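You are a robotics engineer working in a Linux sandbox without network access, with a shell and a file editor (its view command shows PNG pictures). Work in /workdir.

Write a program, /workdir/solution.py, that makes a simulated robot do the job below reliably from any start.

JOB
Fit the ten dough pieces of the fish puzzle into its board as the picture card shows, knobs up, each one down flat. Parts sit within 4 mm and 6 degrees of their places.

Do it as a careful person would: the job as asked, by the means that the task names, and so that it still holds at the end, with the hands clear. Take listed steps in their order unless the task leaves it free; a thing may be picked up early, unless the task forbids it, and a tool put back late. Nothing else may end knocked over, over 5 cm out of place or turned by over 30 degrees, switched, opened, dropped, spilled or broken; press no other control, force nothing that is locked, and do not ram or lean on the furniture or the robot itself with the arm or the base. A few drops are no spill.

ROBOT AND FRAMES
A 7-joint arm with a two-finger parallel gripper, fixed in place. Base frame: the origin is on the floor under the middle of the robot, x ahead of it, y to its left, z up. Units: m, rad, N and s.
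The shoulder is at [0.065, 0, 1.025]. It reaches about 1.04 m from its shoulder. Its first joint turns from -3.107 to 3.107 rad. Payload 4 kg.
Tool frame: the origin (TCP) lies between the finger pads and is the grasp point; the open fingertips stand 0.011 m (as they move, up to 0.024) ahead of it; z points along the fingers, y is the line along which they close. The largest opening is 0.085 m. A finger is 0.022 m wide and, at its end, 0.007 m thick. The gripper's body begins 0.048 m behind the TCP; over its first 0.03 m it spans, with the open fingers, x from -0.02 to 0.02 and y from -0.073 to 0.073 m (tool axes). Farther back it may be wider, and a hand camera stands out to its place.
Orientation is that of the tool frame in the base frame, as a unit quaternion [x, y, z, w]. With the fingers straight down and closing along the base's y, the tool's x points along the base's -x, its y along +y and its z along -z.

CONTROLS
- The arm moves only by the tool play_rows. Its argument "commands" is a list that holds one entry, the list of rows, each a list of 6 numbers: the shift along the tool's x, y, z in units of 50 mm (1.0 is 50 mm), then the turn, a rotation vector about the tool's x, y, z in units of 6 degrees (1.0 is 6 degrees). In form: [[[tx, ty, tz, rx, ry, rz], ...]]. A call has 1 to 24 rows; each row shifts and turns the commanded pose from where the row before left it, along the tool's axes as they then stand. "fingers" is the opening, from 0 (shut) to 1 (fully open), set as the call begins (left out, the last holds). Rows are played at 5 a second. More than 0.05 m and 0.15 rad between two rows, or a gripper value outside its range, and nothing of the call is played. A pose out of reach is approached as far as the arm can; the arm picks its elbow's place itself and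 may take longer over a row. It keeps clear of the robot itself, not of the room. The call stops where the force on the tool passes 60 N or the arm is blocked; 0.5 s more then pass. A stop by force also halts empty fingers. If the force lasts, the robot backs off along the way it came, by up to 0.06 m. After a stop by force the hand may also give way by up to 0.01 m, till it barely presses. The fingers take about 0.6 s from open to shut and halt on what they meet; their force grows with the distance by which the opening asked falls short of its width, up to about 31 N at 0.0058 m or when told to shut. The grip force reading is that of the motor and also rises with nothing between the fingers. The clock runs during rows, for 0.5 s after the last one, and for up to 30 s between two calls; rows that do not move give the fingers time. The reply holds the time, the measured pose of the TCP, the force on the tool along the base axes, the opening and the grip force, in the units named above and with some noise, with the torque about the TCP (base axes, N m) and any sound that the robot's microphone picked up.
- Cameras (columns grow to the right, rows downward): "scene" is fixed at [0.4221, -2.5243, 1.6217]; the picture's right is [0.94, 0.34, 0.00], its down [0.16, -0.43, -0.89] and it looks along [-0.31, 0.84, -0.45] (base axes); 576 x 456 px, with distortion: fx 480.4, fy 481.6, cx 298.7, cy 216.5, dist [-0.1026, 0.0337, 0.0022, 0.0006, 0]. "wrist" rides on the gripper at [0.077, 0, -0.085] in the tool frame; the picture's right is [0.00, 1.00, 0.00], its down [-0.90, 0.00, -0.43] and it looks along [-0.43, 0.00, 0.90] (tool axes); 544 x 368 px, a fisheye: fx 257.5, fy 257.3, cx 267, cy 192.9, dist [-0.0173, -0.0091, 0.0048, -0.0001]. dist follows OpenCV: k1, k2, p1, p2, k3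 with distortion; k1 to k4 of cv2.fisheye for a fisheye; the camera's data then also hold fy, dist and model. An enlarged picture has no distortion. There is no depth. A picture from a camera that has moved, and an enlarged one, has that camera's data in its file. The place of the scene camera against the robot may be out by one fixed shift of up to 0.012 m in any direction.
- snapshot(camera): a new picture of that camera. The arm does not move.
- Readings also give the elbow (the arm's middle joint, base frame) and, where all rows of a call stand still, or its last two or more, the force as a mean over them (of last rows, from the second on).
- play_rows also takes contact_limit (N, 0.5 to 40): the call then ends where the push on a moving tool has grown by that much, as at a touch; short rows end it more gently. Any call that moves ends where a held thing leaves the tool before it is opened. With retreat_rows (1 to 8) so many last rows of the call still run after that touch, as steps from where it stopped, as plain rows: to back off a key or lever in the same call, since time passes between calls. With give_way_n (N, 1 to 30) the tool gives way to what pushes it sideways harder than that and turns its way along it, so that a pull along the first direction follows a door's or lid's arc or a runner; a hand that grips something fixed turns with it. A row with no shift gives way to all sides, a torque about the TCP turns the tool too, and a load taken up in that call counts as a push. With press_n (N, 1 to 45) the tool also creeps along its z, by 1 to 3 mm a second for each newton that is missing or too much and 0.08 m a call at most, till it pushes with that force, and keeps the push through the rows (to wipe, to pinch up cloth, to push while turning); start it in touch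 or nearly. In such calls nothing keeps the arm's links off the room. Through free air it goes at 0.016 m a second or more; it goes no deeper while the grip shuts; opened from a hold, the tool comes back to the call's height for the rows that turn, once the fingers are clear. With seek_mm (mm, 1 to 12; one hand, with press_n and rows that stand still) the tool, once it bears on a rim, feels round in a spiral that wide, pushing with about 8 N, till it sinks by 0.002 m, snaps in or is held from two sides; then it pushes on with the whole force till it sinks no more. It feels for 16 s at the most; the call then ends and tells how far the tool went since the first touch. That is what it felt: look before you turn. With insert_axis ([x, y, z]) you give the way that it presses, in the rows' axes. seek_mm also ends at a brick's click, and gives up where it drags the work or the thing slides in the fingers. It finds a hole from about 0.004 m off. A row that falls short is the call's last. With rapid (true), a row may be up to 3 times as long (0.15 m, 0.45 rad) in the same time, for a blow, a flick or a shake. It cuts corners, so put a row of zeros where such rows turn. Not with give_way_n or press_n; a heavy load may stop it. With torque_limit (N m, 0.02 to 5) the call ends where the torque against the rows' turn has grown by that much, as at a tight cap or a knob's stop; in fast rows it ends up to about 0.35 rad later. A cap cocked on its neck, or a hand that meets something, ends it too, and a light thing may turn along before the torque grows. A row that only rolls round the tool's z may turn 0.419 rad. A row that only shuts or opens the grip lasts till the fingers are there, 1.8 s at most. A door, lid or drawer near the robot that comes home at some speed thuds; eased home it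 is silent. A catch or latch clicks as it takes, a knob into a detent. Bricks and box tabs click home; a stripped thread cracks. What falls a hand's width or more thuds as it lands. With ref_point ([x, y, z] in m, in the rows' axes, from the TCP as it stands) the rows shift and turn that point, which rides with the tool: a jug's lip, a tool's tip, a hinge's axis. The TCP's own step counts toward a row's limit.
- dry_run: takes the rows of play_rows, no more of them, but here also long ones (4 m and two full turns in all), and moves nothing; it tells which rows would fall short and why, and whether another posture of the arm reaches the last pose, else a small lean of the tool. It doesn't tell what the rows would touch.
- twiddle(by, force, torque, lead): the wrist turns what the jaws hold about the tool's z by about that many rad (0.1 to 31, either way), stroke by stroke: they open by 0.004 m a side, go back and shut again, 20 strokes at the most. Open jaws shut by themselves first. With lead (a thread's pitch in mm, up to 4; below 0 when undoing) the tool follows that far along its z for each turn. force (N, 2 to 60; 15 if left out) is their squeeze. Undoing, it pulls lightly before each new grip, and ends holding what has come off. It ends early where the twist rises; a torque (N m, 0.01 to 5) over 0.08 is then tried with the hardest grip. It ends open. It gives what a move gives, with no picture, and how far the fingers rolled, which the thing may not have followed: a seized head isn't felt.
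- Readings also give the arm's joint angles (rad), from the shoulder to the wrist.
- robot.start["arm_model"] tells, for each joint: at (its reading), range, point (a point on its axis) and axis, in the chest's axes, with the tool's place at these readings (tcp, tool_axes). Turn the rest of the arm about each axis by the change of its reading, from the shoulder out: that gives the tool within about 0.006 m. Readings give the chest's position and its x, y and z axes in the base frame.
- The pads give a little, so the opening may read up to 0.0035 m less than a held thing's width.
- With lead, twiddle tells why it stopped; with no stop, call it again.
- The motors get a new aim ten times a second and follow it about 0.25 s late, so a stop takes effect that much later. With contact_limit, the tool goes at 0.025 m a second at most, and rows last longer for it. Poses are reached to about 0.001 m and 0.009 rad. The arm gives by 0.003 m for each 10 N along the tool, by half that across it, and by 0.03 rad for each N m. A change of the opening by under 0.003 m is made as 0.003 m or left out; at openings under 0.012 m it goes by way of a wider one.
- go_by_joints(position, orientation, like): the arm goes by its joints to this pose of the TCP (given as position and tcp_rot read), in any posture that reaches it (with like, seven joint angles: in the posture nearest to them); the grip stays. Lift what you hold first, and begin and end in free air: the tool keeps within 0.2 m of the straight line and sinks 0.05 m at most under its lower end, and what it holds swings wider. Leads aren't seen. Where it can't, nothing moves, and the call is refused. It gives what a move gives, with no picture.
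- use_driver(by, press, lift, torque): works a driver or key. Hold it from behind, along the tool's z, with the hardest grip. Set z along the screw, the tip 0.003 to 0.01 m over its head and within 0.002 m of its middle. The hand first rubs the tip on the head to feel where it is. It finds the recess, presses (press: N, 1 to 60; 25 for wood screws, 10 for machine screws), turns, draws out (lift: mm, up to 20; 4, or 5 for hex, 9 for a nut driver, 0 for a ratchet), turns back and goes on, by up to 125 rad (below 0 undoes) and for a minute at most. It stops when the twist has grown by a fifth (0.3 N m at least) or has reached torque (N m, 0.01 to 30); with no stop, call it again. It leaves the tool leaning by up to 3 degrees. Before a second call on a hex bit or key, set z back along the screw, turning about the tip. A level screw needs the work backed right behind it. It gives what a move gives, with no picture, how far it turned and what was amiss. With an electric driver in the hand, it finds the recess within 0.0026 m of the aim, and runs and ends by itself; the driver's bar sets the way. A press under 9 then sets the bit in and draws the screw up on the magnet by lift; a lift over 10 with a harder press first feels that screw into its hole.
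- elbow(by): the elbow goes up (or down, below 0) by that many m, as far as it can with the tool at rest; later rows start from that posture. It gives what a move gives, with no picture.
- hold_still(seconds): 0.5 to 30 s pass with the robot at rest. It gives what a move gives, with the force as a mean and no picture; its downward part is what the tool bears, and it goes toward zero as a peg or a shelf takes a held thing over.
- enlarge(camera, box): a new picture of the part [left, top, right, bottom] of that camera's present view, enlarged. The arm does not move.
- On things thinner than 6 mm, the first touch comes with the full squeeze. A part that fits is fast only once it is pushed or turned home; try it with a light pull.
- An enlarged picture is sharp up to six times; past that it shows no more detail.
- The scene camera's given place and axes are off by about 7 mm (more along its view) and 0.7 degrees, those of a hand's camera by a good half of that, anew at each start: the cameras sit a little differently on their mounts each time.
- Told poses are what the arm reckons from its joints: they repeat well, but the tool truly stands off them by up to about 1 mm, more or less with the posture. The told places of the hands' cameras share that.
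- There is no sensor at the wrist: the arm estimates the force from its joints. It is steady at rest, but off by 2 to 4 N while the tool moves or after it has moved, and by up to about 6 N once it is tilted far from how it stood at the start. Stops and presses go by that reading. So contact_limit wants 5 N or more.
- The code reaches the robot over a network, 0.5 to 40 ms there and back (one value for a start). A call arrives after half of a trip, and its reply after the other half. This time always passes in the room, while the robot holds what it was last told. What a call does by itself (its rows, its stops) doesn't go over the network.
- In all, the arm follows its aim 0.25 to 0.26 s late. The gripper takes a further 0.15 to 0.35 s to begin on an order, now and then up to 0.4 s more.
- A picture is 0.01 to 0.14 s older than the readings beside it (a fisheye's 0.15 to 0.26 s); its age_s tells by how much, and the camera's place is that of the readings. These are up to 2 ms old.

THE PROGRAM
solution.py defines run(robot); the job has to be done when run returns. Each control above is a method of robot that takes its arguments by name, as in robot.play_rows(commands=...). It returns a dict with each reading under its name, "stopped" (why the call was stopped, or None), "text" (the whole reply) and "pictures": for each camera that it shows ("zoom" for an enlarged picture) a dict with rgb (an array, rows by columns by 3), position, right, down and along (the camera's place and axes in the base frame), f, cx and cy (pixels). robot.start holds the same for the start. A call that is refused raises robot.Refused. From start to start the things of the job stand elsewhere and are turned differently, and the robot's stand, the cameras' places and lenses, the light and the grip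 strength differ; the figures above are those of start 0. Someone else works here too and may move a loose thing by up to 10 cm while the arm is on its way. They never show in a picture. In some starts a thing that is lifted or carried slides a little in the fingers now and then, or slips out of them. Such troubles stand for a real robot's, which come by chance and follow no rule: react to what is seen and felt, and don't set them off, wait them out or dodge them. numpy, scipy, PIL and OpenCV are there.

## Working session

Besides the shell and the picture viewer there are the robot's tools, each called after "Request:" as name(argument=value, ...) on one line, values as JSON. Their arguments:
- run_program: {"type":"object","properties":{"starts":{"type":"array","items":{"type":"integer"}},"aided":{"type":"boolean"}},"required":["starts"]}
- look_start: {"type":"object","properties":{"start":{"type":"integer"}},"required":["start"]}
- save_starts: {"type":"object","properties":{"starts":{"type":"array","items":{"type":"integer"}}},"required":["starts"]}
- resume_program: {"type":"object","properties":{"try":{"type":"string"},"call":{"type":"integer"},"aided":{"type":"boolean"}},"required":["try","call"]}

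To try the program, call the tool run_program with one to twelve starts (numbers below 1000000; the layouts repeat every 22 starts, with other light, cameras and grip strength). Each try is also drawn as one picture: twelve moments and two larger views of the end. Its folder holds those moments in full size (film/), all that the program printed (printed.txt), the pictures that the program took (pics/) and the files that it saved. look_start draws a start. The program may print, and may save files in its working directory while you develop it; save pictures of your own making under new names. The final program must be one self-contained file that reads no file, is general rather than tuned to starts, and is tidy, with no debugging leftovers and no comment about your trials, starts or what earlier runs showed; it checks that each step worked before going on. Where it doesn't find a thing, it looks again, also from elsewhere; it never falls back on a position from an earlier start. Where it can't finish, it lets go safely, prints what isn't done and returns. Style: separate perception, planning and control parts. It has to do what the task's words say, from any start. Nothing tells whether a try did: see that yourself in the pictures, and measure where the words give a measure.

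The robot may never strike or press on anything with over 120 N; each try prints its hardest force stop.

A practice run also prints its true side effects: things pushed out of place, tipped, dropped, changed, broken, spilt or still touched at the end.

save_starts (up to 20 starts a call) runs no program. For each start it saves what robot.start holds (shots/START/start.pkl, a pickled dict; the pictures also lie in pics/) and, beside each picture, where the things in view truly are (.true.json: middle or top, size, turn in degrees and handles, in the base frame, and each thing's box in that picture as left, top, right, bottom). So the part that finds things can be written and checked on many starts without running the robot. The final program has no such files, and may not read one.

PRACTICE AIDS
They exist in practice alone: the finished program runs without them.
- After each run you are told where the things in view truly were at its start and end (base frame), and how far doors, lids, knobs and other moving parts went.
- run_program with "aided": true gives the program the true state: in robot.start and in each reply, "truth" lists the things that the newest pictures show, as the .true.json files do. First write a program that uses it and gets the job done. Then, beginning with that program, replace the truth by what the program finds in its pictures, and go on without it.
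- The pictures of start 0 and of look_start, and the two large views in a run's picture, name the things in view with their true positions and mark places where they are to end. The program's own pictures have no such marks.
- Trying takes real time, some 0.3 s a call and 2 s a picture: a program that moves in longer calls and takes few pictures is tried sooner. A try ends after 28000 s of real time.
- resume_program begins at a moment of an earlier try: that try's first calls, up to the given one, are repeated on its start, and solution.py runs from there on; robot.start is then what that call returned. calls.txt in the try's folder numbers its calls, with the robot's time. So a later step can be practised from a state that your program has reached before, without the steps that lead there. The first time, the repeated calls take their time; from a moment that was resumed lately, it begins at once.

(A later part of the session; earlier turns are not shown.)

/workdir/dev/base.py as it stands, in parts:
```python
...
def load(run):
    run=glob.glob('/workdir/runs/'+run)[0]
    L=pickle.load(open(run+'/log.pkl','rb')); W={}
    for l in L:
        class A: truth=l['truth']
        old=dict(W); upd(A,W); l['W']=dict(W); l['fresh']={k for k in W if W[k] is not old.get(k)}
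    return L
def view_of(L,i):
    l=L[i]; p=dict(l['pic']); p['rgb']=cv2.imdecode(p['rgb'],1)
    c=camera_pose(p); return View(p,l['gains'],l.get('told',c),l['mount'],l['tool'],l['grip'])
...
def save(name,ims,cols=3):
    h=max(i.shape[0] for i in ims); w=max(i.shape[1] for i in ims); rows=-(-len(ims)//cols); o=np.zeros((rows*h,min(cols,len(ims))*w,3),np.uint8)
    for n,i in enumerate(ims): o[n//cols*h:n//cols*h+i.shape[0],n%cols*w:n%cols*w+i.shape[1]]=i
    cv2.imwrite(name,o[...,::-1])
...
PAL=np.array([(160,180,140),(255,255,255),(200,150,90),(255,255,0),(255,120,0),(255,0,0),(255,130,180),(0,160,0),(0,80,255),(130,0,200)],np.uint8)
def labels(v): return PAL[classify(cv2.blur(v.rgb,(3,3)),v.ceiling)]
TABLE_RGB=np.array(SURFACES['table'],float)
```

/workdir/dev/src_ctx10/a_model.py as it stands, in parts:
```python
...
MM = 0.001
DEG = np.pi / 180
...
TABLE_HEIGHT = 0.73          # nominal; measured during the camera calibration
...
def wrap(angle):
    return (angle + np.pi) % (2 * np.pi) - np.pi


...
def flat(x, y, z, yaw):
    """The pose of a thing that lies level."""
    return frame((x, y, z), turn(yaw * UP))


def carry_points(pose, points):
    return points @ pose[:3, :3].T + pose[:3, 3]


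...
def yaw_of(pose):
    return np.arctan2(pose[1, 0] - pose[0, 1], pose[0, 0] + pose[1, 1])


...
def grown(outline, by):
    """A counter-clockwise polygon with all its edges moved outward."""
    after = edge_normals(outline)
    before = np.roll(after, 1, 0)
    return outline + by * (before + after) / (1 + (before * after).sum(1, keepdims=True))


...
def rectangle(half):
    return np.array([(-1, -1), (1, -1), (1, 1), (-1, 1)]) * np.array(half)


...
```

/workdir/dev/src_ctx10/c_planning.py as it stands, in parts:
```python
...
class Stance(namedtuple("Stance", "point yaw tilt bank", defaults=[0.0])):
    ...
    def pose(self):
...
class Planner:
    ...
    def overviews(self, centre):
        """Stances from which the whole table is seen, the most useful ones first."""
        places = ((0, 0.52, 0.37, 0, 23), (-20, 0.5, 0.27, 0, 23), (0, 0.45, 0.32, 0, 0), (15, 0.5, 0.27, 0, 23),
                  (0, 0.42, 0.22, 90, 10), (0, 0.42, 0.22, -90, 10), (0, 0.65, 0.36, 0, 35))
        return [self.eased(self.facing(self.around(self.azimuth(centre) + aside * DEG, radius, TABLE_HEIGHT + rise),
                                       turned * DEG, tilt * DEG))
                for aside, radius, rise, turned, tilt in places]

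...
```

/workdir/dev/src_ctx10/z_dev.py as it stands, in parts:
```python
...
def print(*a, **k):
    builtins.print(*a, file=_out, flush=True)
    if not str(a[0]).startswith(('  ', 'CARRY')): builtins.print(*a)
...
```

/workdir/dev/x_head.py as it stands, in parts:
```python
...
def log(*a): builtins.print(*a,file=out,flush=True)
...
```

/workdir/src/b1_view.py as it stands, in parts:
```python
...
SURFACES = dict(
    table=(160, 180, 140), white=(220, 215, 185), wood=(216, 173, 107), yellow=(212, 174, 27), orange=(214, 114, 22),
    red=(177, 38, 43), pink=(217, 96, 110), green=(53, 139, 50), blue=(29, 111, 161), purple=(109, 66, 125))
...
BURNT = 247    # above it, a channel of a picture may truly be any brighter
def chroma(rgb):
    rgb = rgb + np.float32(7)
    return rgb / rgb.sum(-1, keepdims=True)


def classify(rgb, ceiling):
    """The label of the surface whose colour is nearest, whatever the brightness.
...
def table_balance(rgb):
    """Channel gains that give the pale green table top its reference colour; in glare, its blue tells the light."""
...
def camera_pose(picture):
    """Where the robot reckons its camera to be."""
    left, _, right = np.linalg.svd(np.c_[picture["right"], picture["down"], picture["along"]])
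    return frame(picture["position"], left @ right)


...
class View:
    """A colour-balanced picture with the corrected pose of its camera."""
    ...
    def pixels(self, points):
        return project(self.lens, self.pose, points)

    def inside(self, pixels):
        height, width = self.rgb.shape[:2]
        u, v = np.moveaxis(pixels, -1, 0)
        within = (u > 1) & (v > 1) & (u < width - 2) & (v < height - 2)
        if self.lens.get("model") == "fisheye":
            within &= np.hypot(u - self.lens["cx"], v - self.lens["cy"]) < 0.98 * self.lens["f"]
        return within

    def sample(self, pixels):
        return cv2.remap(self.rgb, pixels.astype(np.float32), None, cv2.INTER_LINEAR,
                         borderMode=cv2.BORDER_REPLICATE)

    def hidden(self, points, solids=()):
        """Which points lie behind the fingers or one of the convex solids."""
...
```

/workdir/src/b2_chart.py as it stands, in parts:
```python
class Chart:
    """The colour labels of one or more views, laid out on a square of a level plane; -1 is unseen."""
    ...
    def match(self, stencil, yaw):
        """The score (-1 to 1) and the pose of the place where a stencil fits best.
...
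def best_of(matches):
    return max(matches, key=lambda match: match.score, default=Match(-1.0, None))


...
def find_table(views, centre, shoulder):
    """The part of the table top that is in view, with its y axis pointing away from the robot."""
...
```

View /tmp/v.png

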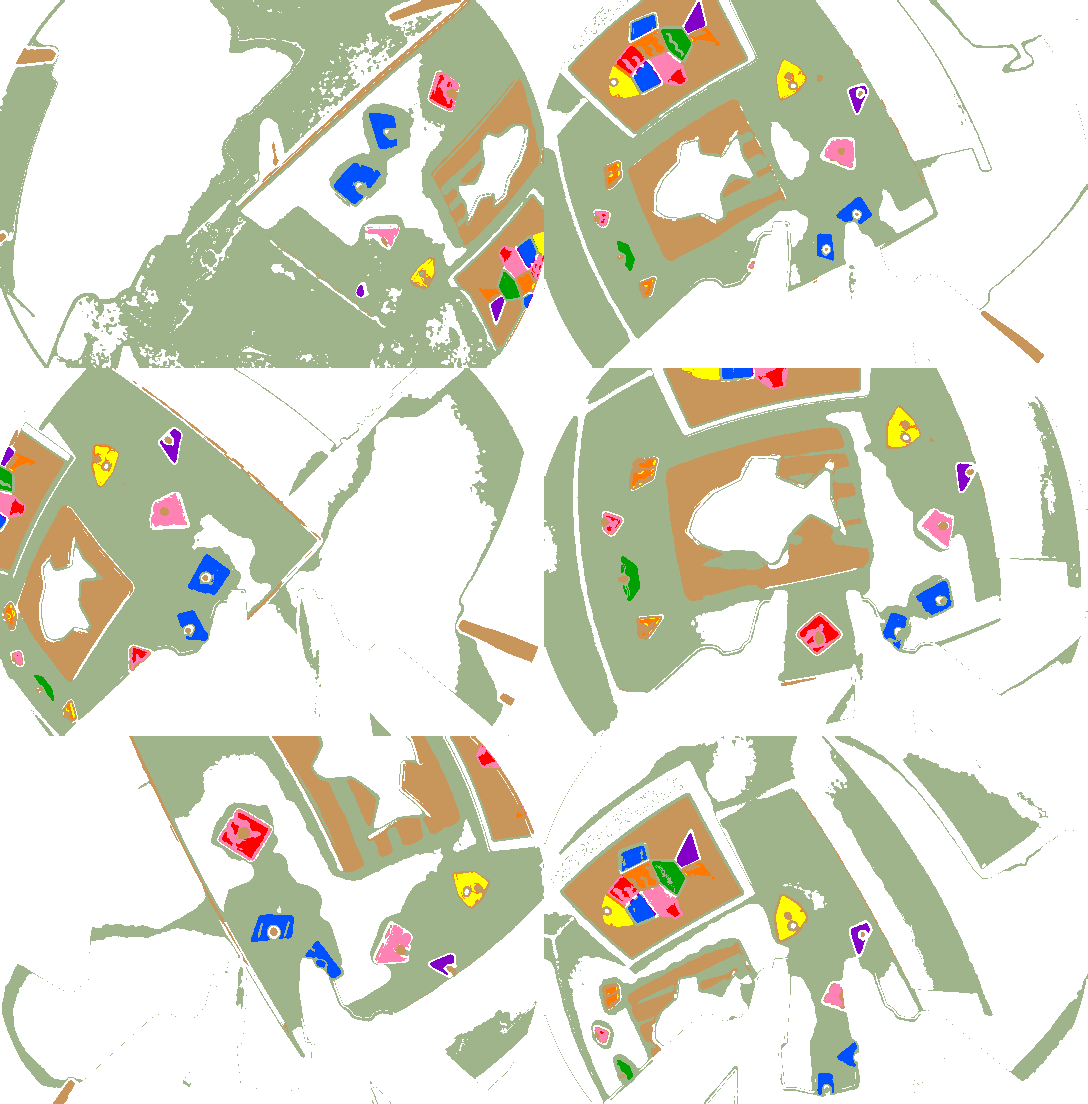

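```bash
cd /workdir; grep -n "table" src/c_planning.py | cut -c1-170; grep -n "def clearance" -A32 src/c_planning.py | head -60; cat > /tmp/a.py <<'E'
exec(open('/workdir/dev/base.py').read())
def show_t(t): return t and f"{np.round(t.pose[:2,3],3)} {yaw_of(t.pose)/DEG:.0f} {np.round(t.half,3)}"
for run in ('073_start73','051_start29','071_start51','073_start66','073_start70'):
    L=load(run); g=table_balance(cv2.imdecode(L[0]['pic']['rgb'],1)); vs=[]
    for i in range(2):
        L[i]['gains']=g; vs.append(view_of(L,i))
        print(run,i,show_t(find_table(vs,np.r_[vs[0].eye[:2],TABLE_HEIGHT],np.array([.065,0,1.025]))))
E
python /tmp/a.py
```

```text
90:# One carry: its cost, the stances at both ends, and the pose on the table it ends at (None: the seat).
158:        """The least room between the hand and the card or what may stand beside and behind the table."""
159:        centres, table = carry_points(pose, HAND[:, :3]), self.scene.table
161:        if table is not None:
162:            x, y, _ = carry_points(np.linalg.inv(table.pose), centres).T
163:            room = np.minimum(room, np.minimum(table.half[0] - abs(x), table.half[1] - y) + 15 * MM)
190:        """A stance high over the table, and joint angles near to the arm's usual posture there."""
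191:        azimuth = self.azimuth(self.scene.table.pose[:3, 3]) if self.scene.table else 0.0
197:        centre = middle if self.scene.table is None else self.scene.table.pose[:3, 3]
260:        """Stances from which the whole table is seen, the most useful ones first."""
326:        """A bare place on the table, easy to reach and near a point, where a piece can be laid down."""
328:        x, y = np.meshgrid(*(np.linspace(0.09 - half, half - 0.09, 36) for half in scene.table.half))
330:        spots = at_height(carry_outline(scene.table.pose, local), scene.height)
331:        rooms = [(scene.table.half - abs(local)).min(1) - 0.02, self.card_room(spots) - 0.02,
353:        """A stance near the present one and a pose on the table for the piece that is held."""
384:        """A stance near the present one that stands a piece held by its faces on the table, leaning knob up."""
394:        """The next carry of a loose piece: straight into its seat if that is easy, else by way of the table."""
399:        options = [self.seating(piece, source, shunned)] if self.scene.on_table(piece) else []
157:    def clearance(self, pose):
158-        """The least room between the hand and the card or what may stand beside and behind the table."""
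159-        centres, table = carry_points(pose, HAND[:, :3]), self.scene.table
160-        room = self.card_room(centres)
161-        if table is not None:
162-            x, y, _ = carry_points(np.linalg.inv(table.pose), centres).T
163-            room = np.minimum(room, np.minimum(table.half[0] - abs(x), table.half[1] - y) + 15 * MM)
164-        return (room - HAND[:, 3]).min()
165-
166-    def strain(self, stance):
167-        """How awkward a stance is; infinite where it is out of reach or too near to something."""
168-        pose = stance.pose()
169-        wrist, elbow = self.raised_elbow(pose)
170-        spare = self.upper_arm + self.forearm - np.linalg.norm(wrist - self.shoulder)
171-        if not 0.014 < spare < 0.44:
172-            return np.inf
173-        forearm, fingers = unit(wrist - elbow), pose[:3, 2]
174-        bend = np.arccos(forearm @ fingers)
175-        hinge = unit(np.cross(fingers, forearm))
176-        roll = np.arctan2(-np.cross(hinge, pose[:3, 1]) @ fingers, hinge @ pose[:3, 1])
177-        plain_roll = np.pi + stance.yaw - self.azimuth(wrist)
178-        roll = abs(plain_roll + wrap(roll - plain_roll))
179-        room = self.clearance(pose)
180-        if roll > 2.75 or not 0.25 < bend < 1.9 or room < 0:
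181-            return np.inf
182-        excess = np.array([(0.06 - spare) / 0.03, (roll - 2.0) / 0.5, (bend - 1.6) / 0.3,
183-                           (0.65 - bend) / 0.15, (0.04 - room) / 0.02])
184-        misses = sum(np.less(stance.gap(other), (0.07, 25 * DEG)).all() for other in self.missed)
185-        return (np.maximum(excess, 0) ** 2).sum() + 6 * misses
186-
187-    # ---- ways ----
188-
189-    def home(self):
073_start73 0 [0.5  0.49] -48 [0.52 0.33]
073_start73 1 [0.5  0.49] -48 [0.52 0.33]
051_start29 0 [0.55 0.42] -46 [0.41 0.33]
051_start29 1 [0.55 0.42] -46 [0.41 0.33]
071_start51 0 [0.55 0.44] -45 [0.42 0.34]
071_start51 1 [0.55 0.44] -45 [0.42 0.34]
073_start66 0 [0.47 0.5 ] -45 [0.42 0.33]
073_start66 1 [0.47 0.5 ] -45 [0.42 0.33]
073_start70 0 [0.55 0.44] -45 [0.43 0.34]
073_start70 1 [0.55 0.44] -45 [0.43 0.34]
```

```bash
cd /workdir; cat > /tmp/a.py <<'E'
exec(open('/workdir/dev/base.py').read())
ims=[]
for run in ('073_start73','051_start29','071_start51'):
    L=load(run); g=table_balance(cv2.imdecode(L[0]['pic']['rgb'],1))
    L[0]['gains']=g; v=view_of(L,0)
    T=flat(.55,.43,.73,-45*DEG)
    print(run,(TABLE_RGB/g).round())
    for x,y in ((-.52,0),(-.47,0),(-.44,0),(-.38,0),(-.3,0),(-.3,.2),(-.2,-.2),(.3,.2),(.3,0),(.3,-.2),(.46,0),(.3,.37),(-.3,.37)):
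        q=np.int32(v.pixels(carry_points(T,np.array([[x,y,0]])))[0]); 
        if not v.inside(q): continue
        raw=v.lens['rgb'][q[1]-2:q[1]+3,q[0]-2:q[0]+3].mean((0,1)); r,gg,b=chroma(raw*g)
        print('  ',(x,y),raw.round(),np.round([(r-(gg+b)/2)*.8165,(gg-b)*.7071],3).tolist(),list(SURFACES)[classify(np.float32(raw*g)[None],v.ceiling)[0]]) if run!='071_start51' else 0
    c=Chart([v],np.r_[.5,.45,.73],.7,.004); im=PAL[c.labels]; im[c.labels<0]=0; ims.append(im[::-1])
save('/tmp/v.png',ims,3)
E
python /tmp/a.py
```

```text
073_start73 [251. 274. 216.]
   (-0.52, 0) [255. 255. 233.] [0.006, 0.023] table
   (-0.47, 0) [255. 254. 227.] [0.009, 0.029] table
   (-0.44, 0) [232. 228. 187.] [0.023, 0.046] white
   (-0.38, 0) [250. 254. 223.] [0.007, 0.032] table
   (-0.3, 0) [219.  92.  88.] [0.238, 0.008] pink
   (-0.3, 0.2) [244. 255. 217.] [0.003, 0.039] table
   (-0.2, -0.2) [253. 255. 227.] [0.007, 0.028] table
   (0.3, 0.2) [226. 252. 202.] [-0.007, 0.053] table
   (0.3, 0) [242. 255. 218.] [0.0, 0.038] table
   (0.3, -0.2) [209. 230. 184.] [-0.003, 0.052] table
   (0.46, 0) [186. 178. 155.] [0.022, 0.033] white
   (-0.3, 0.37) [244. 240. 207.] [0.017, 0.035] white
051_start29 [132. 145. 112.]
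   (-0.52, 0) [146. 143. 120.] [0.021, 0.037] white
   (-0.47, 0) [147. 143. 120.] [0.022, 0.037] white
   (-0.44, 0) [144. 138. 115.] [0.027, 0.038] white
   (-0.38, 0) [131. 144. 111.] [0.001, 0.057] table
   (-0.3, 0) [120.  48.  36.] [0.28, 0.039] pink
   (-0.3, 0.2) [132. 146. 112.] [-0.001, 0.058] table
   (-0.2, -0.2) [126. 138. 106.] [0.002, 0.056] table
   (0.3, 0.2) [129. 143. 110.] [-0.002, 0.058] table
   (0.3, 0) [138. 149. 116.] [0.004, 0.056] table
   (0.3, -0.2) [152. 164. 132.] [-0.001, 0.049] table
   (0.46, 0) [110. 103.  87.] [0.032, 0.034] white
   (-0.3, 0.37) [147. 144. 122.] [0.02, 0.035] white
071_start51 [160. 173. 135.]
```

View /tmp/v.png

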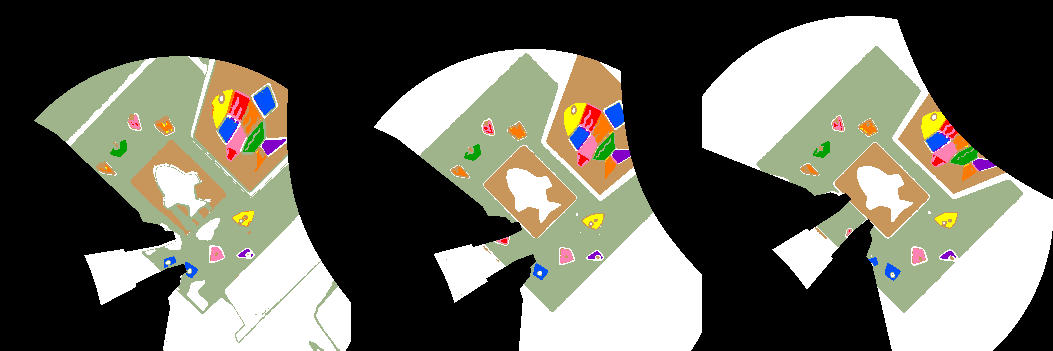

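```bash
cd /workdir; cat > /tmp/a.py <<'E'
exec(open('/workdir/dev/base.py').read())
from multiprocessing import Pool
import json
SH=np.array([.065,0,1.025])
def ft(views,centre,first):
    patches = Chart(views, centre, 0.8, 5 * MM).patches("table", 0.02, bridge=-5)
    if not patches: return None
    if first: patches=patches[:1]
    middle, size, angle = cv2.minAreaRect(np.float32(np.concatenate(patches)[:, :2]))
    away = np.arctan2(*(middle - SH[:2])[::-1])
    quarters = round(wrap(away - np.pi / 2 - angle * DEG) / (np.pi / 2))
    return np.r_[middle,wrap(angle * DEG + quarters * np.pi / 2)/DEG,np.roll(size, quarters) / 2]
def glare(rgb,level):
    g=table_balance(rgb); return np.uint8(np.clip(rgb*(level*g[1]),0,255))
def one(run):
    L=load(run); out=[]
    for level in (None,1.6):
        vs=[]
        k=1 if level is None or '73' in run[-2:] else level*L[0]['gains'][1]
        for i in range(2):
            p=dict(L[i]['pic']); p['rgb']=np.uint8(np.clip(cv2.imdecode(p['rgb'],1)*float(k),0,255))
            if i==0: g=table_balance(p['rgb'])
            vs.append(View(p,g,L[i]['told'],L[i]['mount'],L[i]['tool'],L[i]['grip']))
        c=np.r_[vs[0].eye[:2],TABLE_HEIGHT]
        out+=[ft(vs,c,False),ft(vs,c,True)]
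    return run,out
runs=[d.split('/')[-1] for d in sorted(glob.glob('/workdir/runs/07[123]_start*')+glob.glob('/workdir/runs/080_start*')+glob.glob('/workdir/runs/063_start*'))]
with Pool(8) as P: R=P.map(one,runs)
W=np.array([1,1,.01,1,1])
for j,name in ((1,'normal largest'),(2,'glare all'),(3,'glare largest')):
    bad=[(r,o[j]) for r,o in R if abs((o[j]-o[0])*W).max()>.025]
    print(name,len(bad),'of',len(R))
    if j!=2:
        for r,o in bad[:12]: print('   ',r,o)
E
python /tmp/a.py; nproc
```

```text
2multiprocessing.pool.RemoteTraceback: 
"""
Traceback (most recent call last):
  File "/tmp/a.py", line 23, in one
    vs.append(View(p,g,L[i]['told'],L[i]['mount'],L[i]['tool'],L[i]['grip']))
                       ~~~~^^^^^^^^
KeyError: 'told'
"""

The above exception was the direct cause of the following exception:

Traceback (most recent call last):
  File "/tmp/a.py", line 28, in <module>
    with Pool(8) as P: R=P.map(one,runs)
                         ~~~~~^^^^^^^^^^
KeyError: 'told'
```

```bash
cd /workdir; sed -i "s#L\[i\]\['told'\]#camera_pose(p)#; s#Pool(8)#Pool(2)#" /tmp/a.py; time python /tmp/a.py
```

```text
normal largest 4 of 49
    063_start36 [  0.27   0.64 -45.     0.17   0.33]
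    072_start58 [  0.34   0.58 -45.     0.25   0.33]
    073_start72 [  0.36   0.63 -45.     0.2    0.34]
    073_start73 [  0.55   0.43 -48.76   0.45   0.33]
glare all 42 of 49
glare largest 34 of 49
    063_start33 [  0.58   0.69 -45.51   0.25   0.22]
    063_start34 [  1.01   0.11 -59.42   0.08   0.22]
    063_start36 [-0.19  0.79 46.58  0.51  0.25]
    063_start37 [  0.44   0.61 -45.     0.27   0.34]
    063_start38 [  0.43   0.51 -45.     0.28   0.31]
    063_start39 [  0.93   0.11 -45.     0.12   0.31]
    063_start42 [  1.06   0.02 -45.69   0.14   0.31]
    063_start43 [   0.91   -0.1  -135.74    0.28    0.12]
    063_start45 [  0.32   0.69 -45.59   0.17   0.32]
    071_start46 [  0.54   0.62 -45.92   0.28   0.25]
    071_start47 [  0.52   0.32 -45.26   0.57   0.43]
    071_start48 [ 0.39  0.67 -2.78  0.35  0.27]
real	0m34.120s
user	1m3.923s
sys	0m3.125s
```

```bash
cd /workdir; cat > /tmp/prep.py <<'E'
exec(open('/workdir/dev/base.py').read())
# compact test set: first picture and the first overviews of each logged run
from PIL import Image
import json
out={}
for d in sorted(glob.glob('/workdir/runs/0[5-8]*_start*')):
    s=int(d.split('start')[1])
    try: L=pickle.load(open(d+'/log.pkl','rb'))
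    except Exception: continue
    if len(L)<12 or L[0]['tag']!='find_work' or L[1]['tag']!='find_work' or L[0]['n']>30: continue
    p=json.load(open(d+'/pics/000_wrist.json')); p['rgb']=np.array(Image.open(d+'/pics/000_wrist.png').convert('RGB'))
    pics=[]
    for l in L[:2]:
        q=dict(l['pic']); q['rgb']=cv2.imdecode(q['rgb'],1); pics.append((q,l['tool'],l['grip']))
    sc=L[10]['scene']
    out[s]=dict(first=p,pics=pics,gains=L[0]['gains'],table=sc['table'],board=sc['board'],card=sc['card'])
pickle.dump(out,open('/workdir/dev/overviews.pkl','wb'))
print(len(out),list(out[66]['first']))
by={}
for s,o in out.items(): by.setdefault(s%22,[]).append(np.r_[o['table'][0][:2,3],yaw_of(o['table'][0])/DEG,o['table'][1]])
np.set_printoptions(precision=3)
for k in sorted(by): print(k,len(by[k]),np.median(by[k],0),np.ptp(by[k],axis=0))
E
python /tmp/prep.py
```

```text
61 ['position', 'right', 'down', 'along', 'f', 'cx', 'cy', 'fy', 'dist', 'model', 'age_s', 'rgb']
0 3 [  0.481   0.507 -45.      0.419   0.338] [0.017 0.012 0.    0.009 0.011]
1 3 [  0.483   0.504 -45.      0.415   0.335] [0.002 0.005 0.288 0.001 0.004]
2 3 [  0.583   0.472 -45.      0.417   0.339] [0.011 0.005 0.    0.005 0.004]
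3 3 [  0.48    0.501 -45.      0.415   0.336] [0.009 0.012 0.    0.009 0.007]
4 3 [  0.553   0.427 -45.      0.421   0.341] [0.009 0.009 0.257 0.012 0.007]
5 3 [  0.451   0.472 -45.291   0.421   0.339] [0.007 0.008 0.846 0.003 0.002]
6 3 [  0.515   0.468 -45.282   0.42    0.338] [0.009 0.011 0.458 0.008 0.006]
7 3 [  0.551   0.437 -45.573   0.42    0.329] [0.035 0.058 0.764 0.011 0.06 ]
8 3 [  0.561   0.426 -45.324   0.421   0.336] [0.016 0.007 2.121 0.011 0.011]
9 3 [  0.448   0.468 -45.      0.419   0.338] [0.008 0.01  0.    0.012 0.011]
10 3 [  0.583   0.466 -45.      0.419   0.334] [0.02  0.022 0.498 0.008 0.023]
11 3 [  0.621   0.505 -45.      0.417   0.334] [0.005 0.008 0.    0.007 0.002]
12 3 [  0.652   0.468 -45.      0.417   0.336] [0.018 0.006 0.    0.012 0.014]
13 2 [  0.618   0.503 -44.705   0.416   0.335] [0.01  0.001 0.591 0.002 0.005]
14 3 [  0.449   0.471 -45.      0.414   0.336] [0.012 0.012 0.36  0.012 0.007]
15 2 [  0.548   0.502 -45.      0.419   0.337] [0.003 0.004 0.    0.    0.002]
16 3 [  0.522   0.395 -45.      0.419   0.339] [0.01  0.004 0.556 0.007 0.008]
17 2 [  0.48    0.502 -44.938   0.42    0.34 ] [0.001 0.001 0.7   0.004 0.003]
18 2 [  0.554   0.431 -45.      0.417   0.337] [0.004 0.002 0.    0.007 0.005]
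19 2 [  0.549   0.432 -45.446   0.42    0.336] [0.006 0.01  0.198 0.    0.006]
20 3 [  0.624   0.43  -45.      0.422   0.334] [0.006 0.014 0.    0.007 0.009]
21 3 [  0.52    0.402 -45.      0.415   0.334] [0.011 0.004 0.385 0.01  0.012]
```

```bash
cd /workdir; cat > /tmp/a.py <<'E'
exec(open('/workdir/dev/base.py').read())
O=pickle.load(open('dev/overviews.pkl','rb'))
def balance2(rgb,rank=0.004,band=0.012,its=4):
    pixels = cv2.blur(rgb, (5, 5)).reshape(-1, 3)[::3].astype(float); n=len(pixels)
    glaring = pixels[(pixels[:, 1] > BURNT) & (pixels[:, 2] < BURNT)]
    pixels = pixels[(pixels.sum(1) > 200) & (pixels.max(1) < BURNT)]
    red, green, blue = (pixels / pixels.sum(1, keepdims=True)).T
    greenness = green - (red + blue) / 2
    pale = (abs(red - blue) < 0.16) & (greenness < 0.12)
    typical=np.sort(greenness[pale])[-int(rank*n)]
    for _ in range(its):
        near=pale & (abs(greenness - typical) < band); typical=np.median(greenness[near])
    table = pixels[near]
    colour = np.median(table, 0)
    return SURFACES["table"] / colour * colour[2] / np.median(np.r_[table, glaring][:, 2])
def balance3(rgb,lo=0.045,hi=0.1):
    pixels = cv2.blur(rgb, (5, 5)).reshape(-1, 3)[::3].astype(float); n=len(pixels)
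    glaring = pixels[(pixels[:, 1] > BURNT) & (pixels[:, 2] < BURNT)]
    pixels = pixels[(pixels.sum(1) > 200) & (pixels.max(1) < BURNT)]
    red, green, blue = (pixels / pixels.sum(1, keepdims=True)).T
    greenness = green - (red + blue) / 2
    table = pixels[(abs(red - blue) < 0.16) & (greenness < hi)&(greenness>lo)]
    colour = np.median(table, 0)
    return SURFACES["table"] / colour * colour[2] / np.median(np.r_[table, glaring][:, 2])
def hue(g):
    c=TABLE_RGB/g; r,gg,b=c/c.sum(); return np.array([(r-(gg+b)/2)*.8165,(gg-b)*.7071, gg-(r+b)/2])
H=np.array([hue(o['gains']) for o in O.values()]); np.set_printoptions(precision=3); print(H.min(0),H.mean(0),H.max(0),H.std(0))
for name,f in (('now',table_balance),('rank',balance2),('rank1',lambda r:balance2(r,.01)),('band',balance3)):
  for which in ('first','over'):
    line=[]
    for level in (None,1.45,1.6,1.8):
        e=[];lv=[]
        for s,o in O.items():
            rgb=o['first']['rgb'] if which=='first' else o['pics'][0][0]['rgb']
            k=1 if level is None else level*o['gains'][1]
            g=f(np.uint8(np.clip(rgb*float(k),0,255)))
            e.append(np.linalg.norm((hue(g)-hue(o['gains']))[:2])); lv.append(o['gains'][2]/g[2]/k)
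        e=np.array(e); line.append(f"{np.median(e)*1e3:4.1f} {e.max()*1e3:3.0f} >8:{(e>.008).sum():2d} lv {np.min(lv):.2f}-{np.max(lv):.2f}")
    print(f"{name:6}{which:6}",' | '.join(line))
E
python /tmp/a.py
```

```text
[-0.035  0.029  0.038] [0.006 0.051 0.051] [0.037 0.068 0.062] [0.012 0.008 0.006]
now   first   0.0   9 >8: 1 lv 1.00-1.22 |  7.3  43 >8:27 lv 0.80-1.15 | 10.2  76 >8:39 lv 0.75-1.07 | 14.8  57 >8:44 lv 0.60-0.94
now   over    1.6  32 >8: 1 lv 0.82-1.22 |  4.4  31 >8:13 lv 0.83-1.15 |  9.3  40 >8:39 lv 0.84-1.05 | 11.4  38 >8:49 lv 0.74-0.93
rank  first   0.0   5 >8: 0 lv 0.99-1.23 |  8.0  15 >8:30 lv 0.96-1.15 | 11.0  66 >8:40 lv 0.82-1.06 | 12.6  57 >8:41 lv 0.62-0.94
rank  over    1.9  32 >8: 1 lv 0.82-1.22 |  5.0  31 >8:15 lv 0.83-1.15 |  9.2  36 >8:37 lv 0.83-1.05 | 11.3  46 >8:50 lv 0.74-0.93
rank1 first   0.0   3 >8: 0 lv 0.99-1.23 |  8.0  15 >8:30 lv 0.96-1.15 | 11.0  57 >8:40 lv 0.78-1.02 | 14.1  43 >8:44 lv 0.63-0.94
rank1 over    1.9  32 >8: 1 lv 0.82-1.22 |  5.0  31 >8:15 lv 0.83-1.15 |  9.4  40 >8:37 lv 0.83-1.05 | 11.8  44 >8:51 lv 0.74-0.93
band  first   0.8  17 >8: 6 lv 0.62-1.24 |  5.9  23 >8:16 lv 0.96-1.17 | 10.5  55 >8:40 lv 0.82-1.08 | 11.8  71 >8:43 lv 0.74-0.95
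band  over    2.2  30 >8: 3 lv 0.64-1.22 |  5.8  31 >8:22 lv 0.83-1.15 | 10.5  34 >8:44 lv 0.84-1.05 | 12.5  43 >8:53 lv 0.73-0.93
```

```bash
cd /workdir; cat > dev/t_table.py <<'E'
exec(open('/workdir/dev/base.py').read())
cv2.setNumThreads(1)
from multiprocessing import Pool
O=pickle.load(open('/workdir/dev/overviews.pkl','rb'))
SH=np.array([.065,0,1.025]); HALF=np.array([.419,.337])
ref={}
for s,o in O.items(): ref.setdefault(s%22,[]).append(o['table'][0][:2,3])
ref={k:np.median(v,0) for k,v in ref.items()}
IN_TOOL=np.linalg.inv(O[66]['pics'][0][1])@camera_pose(O[66]['pics'][0][0])
def views_of(o,which,level):
    k=1 if level is None else level*o['gains'][1]
    src=[(o['first'],camera_pose(o['first'])@np.linalg.inv(IN_TOOL),.085)] if which=='first' else o['pics']
    vs=[]
    for i,(p,tool,grip) in enumerate(src):
        p=dict(p); p['rgb']=np.uint8(np.clip(p['rgb']*float(k),0,255))
        if i==0: g=table_balance(p['rgb'])
        vs.append(View(p,g,camera_pose(p),np.eye(4),tool,grip))
    return vs
E
cat > /tmp/a.py <<'E'
exec(open('/workdir/dev/t_table.py').read())
def stencil_table(views,centre,ST,cell=.008):
    chart=Chart(views,centre,.9,cell)
    patches=chart.patches('table',.02,bridge=-3)
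    m=best_of(chart.match(ST,y) for y in np.arange(-90,90,3)*DEG)
    m=best_of(chart.match(ST,yaw_of(m.pose)+y) for y in np.arange(-2,3)*DEG)
    return m
R=rectangle(HALF)
STS=dict(a=dict(table=[(grown(R,.03),-1),(R,1),(grown(R,-.03),0)]),
         b=dict(table=[(grown(R,.06),-1),(R,1),(grown(R,-.06),0)]),
         c=dict(table=[(grown(R,.03),-1),(R,1),(grown(R,-.03),0)],wood=[(rectangle((.25,.2)),.3)]))
def one(a):
    s,which,level=a; vs=views_of(O[s],which,level); c=np.r_[vs[0].eye[:2],TABLE_HEIGHT]
    t=find_table(vs,c,SH); out=[(np.linalg.norm(t.pose[:2,3]-ref[s%22]),abs(wrap(yaw_of(t.pose)+45*DEG))/DEG,abs(t.half-HALF).max()) if t else (9,9,9)]
    for ST in STS.values():
        m=stencil_table(vs,c,ST); out.append((np.linalg.norm(m.pose[:2,3]-ref[s%22]),abs(wrap(2*(yaw_of(m.pose)+45*DEG)))/DEG/2,0))
    return out
with Pool(2) as P:
  for which in ('over','first'):
    for level in (None,1.45,1.65):
        r=np.array(P.map(one,[(s,which,level) for s in list(O)[::2]]))
        lim=(.025,3,.025) if which=='over' else (.2,99,9)
        print(which,level,len(r),'bad',(r>lim).any(2).sum(0),'median',np.median(r[...,0],0)*1e3,'max',r[...,0].max(0),flush=True)
E
time python /tmp/a.py
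```

```text
over None 31 bad [0 0 0 1] median [4.34 7.33 6.72 8.13] max [0.02 0.02 0.02 0.02]
over 1.45 31 bad [24  1  2  4] median [78.21  9.    9.92  9.47] max [0.27 0.11 0.43 0.55]
over 1.65 31 bad [30  7 13 17] median [139.59  12.62  15.42 112.69] max [0.59 0.3  0.6  0.94]
first None 31 bad [2 0 1 0] median [57.03 13.42 18.09 97.16] max [0.26 0.12 0.49 0.12]
first 1.45 31 bad [14  3  4  3] median [159.13  18.09  18.09  97.16] max [0.63 0.5  0.61 1.18]
first 1.65 31 bad [20  9 14 14] median [264.62  28.47 179.64 118.39] max [9.   1.01 1.   1.38]
real	1m56.094s
user	3m42.469s
sys	0m2.871s
```

```bash
cd /workdir; cat > /tmp/a.py <<'E'
exec(open('/workdir/dev/t_table.py').read())
import copy
R=rectangle(HALF)
def ring(out,inn): return [(grown(R,out),-1),(R,1),(grown(R,-inn),0)]
STS=dict(a=dict(table=ring(.03,.03)), n=dict(table=ring(.02,.02)), 
   w=dict(table=ring(.025,.04)),
   e=dict(table=ring(.025,.04),wood=[(grown(R,.008),1),(grown(R,-.008),0)]))
def best(chart,ST):
    m=best_of(chart.match(ST,y) for y in np.arange(-90,90,3)*DEG)
    return best_of(chart.match(ST,yaw_of(m.pose)+y) for y in np.arange(-2,3)*DEG)
def one(a):
    s,which,level=a; vs=views_of(O[s],which,level); c=np.r_[vs[0].eye[:2],TABLE_HEIGHT]; out=[]
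    chart=Chart(vs,c,.8,.008)
    chart2=copy.deepcopy(chart); chart2.labels[:]=-1
    for view in vs:
        pixels=view.pixels(chart.points); rgb=cv2.GaussianBlur(view.sample(pixels),(0,0),.7)
        fresh=view.inside(pixels)&(chart2.labels<0)&~(rgb>view.ceiling).all(-1); fresh[fresh]=~view.hidden(chart.points[fresh])
        chart2.labels[fresh]=classify(rgb[fresh],view.ceiling)
    for ch in (chart,chart2):
      for ST in STS.values():
        m=best(ch,ST); out.append((np.linalg.norm(m.pose[:2,3]-ref[s%22]),abs(wrap(2*(yaw_of(m.pose)+45*DEG)))/DEG/2,m.score))
    return out
with Pool(2) as P:
  for which in ('over','first'):
    for level in (None,1.55,1.7):
        r=np.array(P.map(one,[(s,which,level) for s in list(O)[::2]]))
        lim=(.03,3,9) if which=='over' else (.2,99,9)
        print(which,level,len(r),'bad',(r>lim).any(2).sum(0),'median',np.median(r[...,0],0).round(3)*1e3,'score',r[:,4,2].min().round(2),np.median(r[:,4,2]).round(2),flush=True)
E
time python /tmp/a.py
```

```text
over None 31 bad [0 0 2 2 0 0 2 2] median [7. 6. 7. 7. 7. 6. 7. 7.] score 0.44 0.54
over 1.55 31 bad [5 3 5 6 2 2 3 5] median [ 9. 10. 10. 10.  9.  7.  8. 10.] score 0.2 0.41
over 1.7 31 bad [16 10 14 22  5  4  6 16] median [ 22.  12.  15. 385.  11.  10.  10.  47.] score 0.18 0.31
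first None 31 bad [0 0 0 0 0 0 0 0] median [14. 12. 14. 16. 14. 12. 14. 16.] score 0.25 0.39
first 1.55 31 bad [ 3  2  3 11  3  3  6 13] median [ 18.  19.  19.  25.  15.  18.  19. 100.] score 0.14 0.28
first 1.7 31 bad [10  6 10 26  6  4  9 21] median [ 38.  35. 100. 499.  81.  21.  81. 298.] score 0.13 0.23
real	2m49.844s
user	5m26.849s
sys	0m1.058s
```

```bash
cd /workdir; grep -n "Table\b\|table\.half\|table\.pose\|table_in\|find_table" src/*.py | cut -c1-190; sed -n 325,351p src/c_planning.py
```

```text
src/b2_chart.py:51:Table = namedtuple("Table", "pose half")
src/b2_chart.py:71:def find_table(views, centre, shoulder):
src/b2_chart.py:80:    return Table(flat(*middle, centre[2], angle * DEG + quarters * np.pi / 2), half)
src/b2_chart.py:85:    chart = Chart([view], table.pose[:3, 3], 0.5, 4 * MM)
src/b2_chart.py:86:    match = best_of(chart.match(CARD_STENCIL, yaw_of(table.pose) + yaw) for yaw in np.arange(-30, 31, 2) * DEG)
src/b3_scene.py:107:        centre = np.r_[self.table.pose[:2, 3], self.height]
src/b3_scene.py:144:        to_table = np.linalg.inv(self.table.pose)
src/b3_scene.py:146:                and (abs(carry_points(to_table, patch.mean(0))[:2]) < self.table.half + 0.01).all()]
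src/c_planning.py:162:            x, y, _ = carry_points(np.linalg.inv(table.pose), centres).T
src/c_planning.py:163:            room = np.minimum(room, np.minimum(table.half[0] - abs(x), table.half[1] - y) + 15 * MM)
src/c_planning.py:191:        azimuth = self.azimuth(self.scene.table.pose[:3, 3]) if self.scene.table else 0.0
src/c_planning.py:197:        centre = middle if self.scene.table is None else self.scene.table.pose[:3, 3]
src/c_planning.py:328:        x, y = np.meshgrid(*(np.linspace(0.09 - half, half - 0.09, 36) for half in scene.table.half))
src/c_planning.py:330:        spots = at_height(carry_outline(scene.table.pose, local), scene.height)
src/c_planning.py:331:        rooms = [(scene.table.half - abs(local)).min(1) - 0.02, self.card_room(spots) - 0.02,
src/d_control.py:183:    def table_in(self, views):
src/d_control.py:184:        return find_table(views, np.r_[views[0].eye[:2], TABLE_HEIGHT], self.planner.shoulder)
src/d_control.py:188:        table = self.table_in([self.camera.view(self.camera.first)])
src/d_control.py:193:                table = self.table_in([self.camera.wide(rebalance=True)])
src/d_control.py:198:        for stance in self.planner.overviews(table.pose[:3, 3]):
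src/d_control.py:201:            scene.table = self.table_in(views) or table
src/d_control.py:221:            for stance in self.planner.overviews(self.scene.table.pose[:3, 3]):
src/d_control.py:274:            for patch in scene.patches(view, colour, scene.table.pose[:3, 3], 0.56, 3 * MM):
src/d_control.py:287:        for number, stance in enumerate(nearby + planner.overviews(scene.table.pose[:3, 3])):
    def free_spot(self, piece, near):
        """A bare place on the table, easy to reach and near a point, where a piece can be laid down."""
        scene = self.scene
        x, y = np.meshgrid(*(np.linspace(0.09 - half, half - 0.09, 36) for half in scene.table.half))
        local = np.c_[x.ravel(), y.ravel()]
        spots = at_height(carry_outline(scene.table.pose, local), scene.height)
        rooms = [(scene.table.half - abs(local)).min(1) - 0.02, self.card_room(spots) - 0.02,
                 [scene.board_gap(spot) for spot in spots]]
        rooms += [np.linalg.norm(spots - pose[:3, 3], axis=1) - other.radius
                  for other, pose in scene.loose.items() if other is not piece]
        short = np.maximum(piece.radius + 0.02 - np.min(rooms, 0), 0)
        awkward = np.array([self.radius(spot) - 0.5 for spot in spots])
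        costs = (short / 0.005) ** 2 + (awkward / 0.06) ** 2 + 4 * np.linalg.norm(spots - near, axis=1)
        return spots[costs.argmin()]

    def laying_down(self, piece, source):
        """The best carry of a piece to a free spot, from which it is then easy to seat."""
        spot = self.free_spot(piece, source[:3, 3])
        costs = self.pick_costs(piece, source)
        options = []
        for yaw in np.arange(0, 360, 60) * DEG:
            goal = flat(*spot, yaw_of(self.scene.board) + yaw)
            carry = self.transfer(source, goal, costs, goal)
            if np.isfinite(carry.cost):
                options.append(carry._replace(cost=carry.cost + min(self.seating(piece, goal).cost, 50)))
        return min(options, key=lambda carry: carry.cost, default=None)
```

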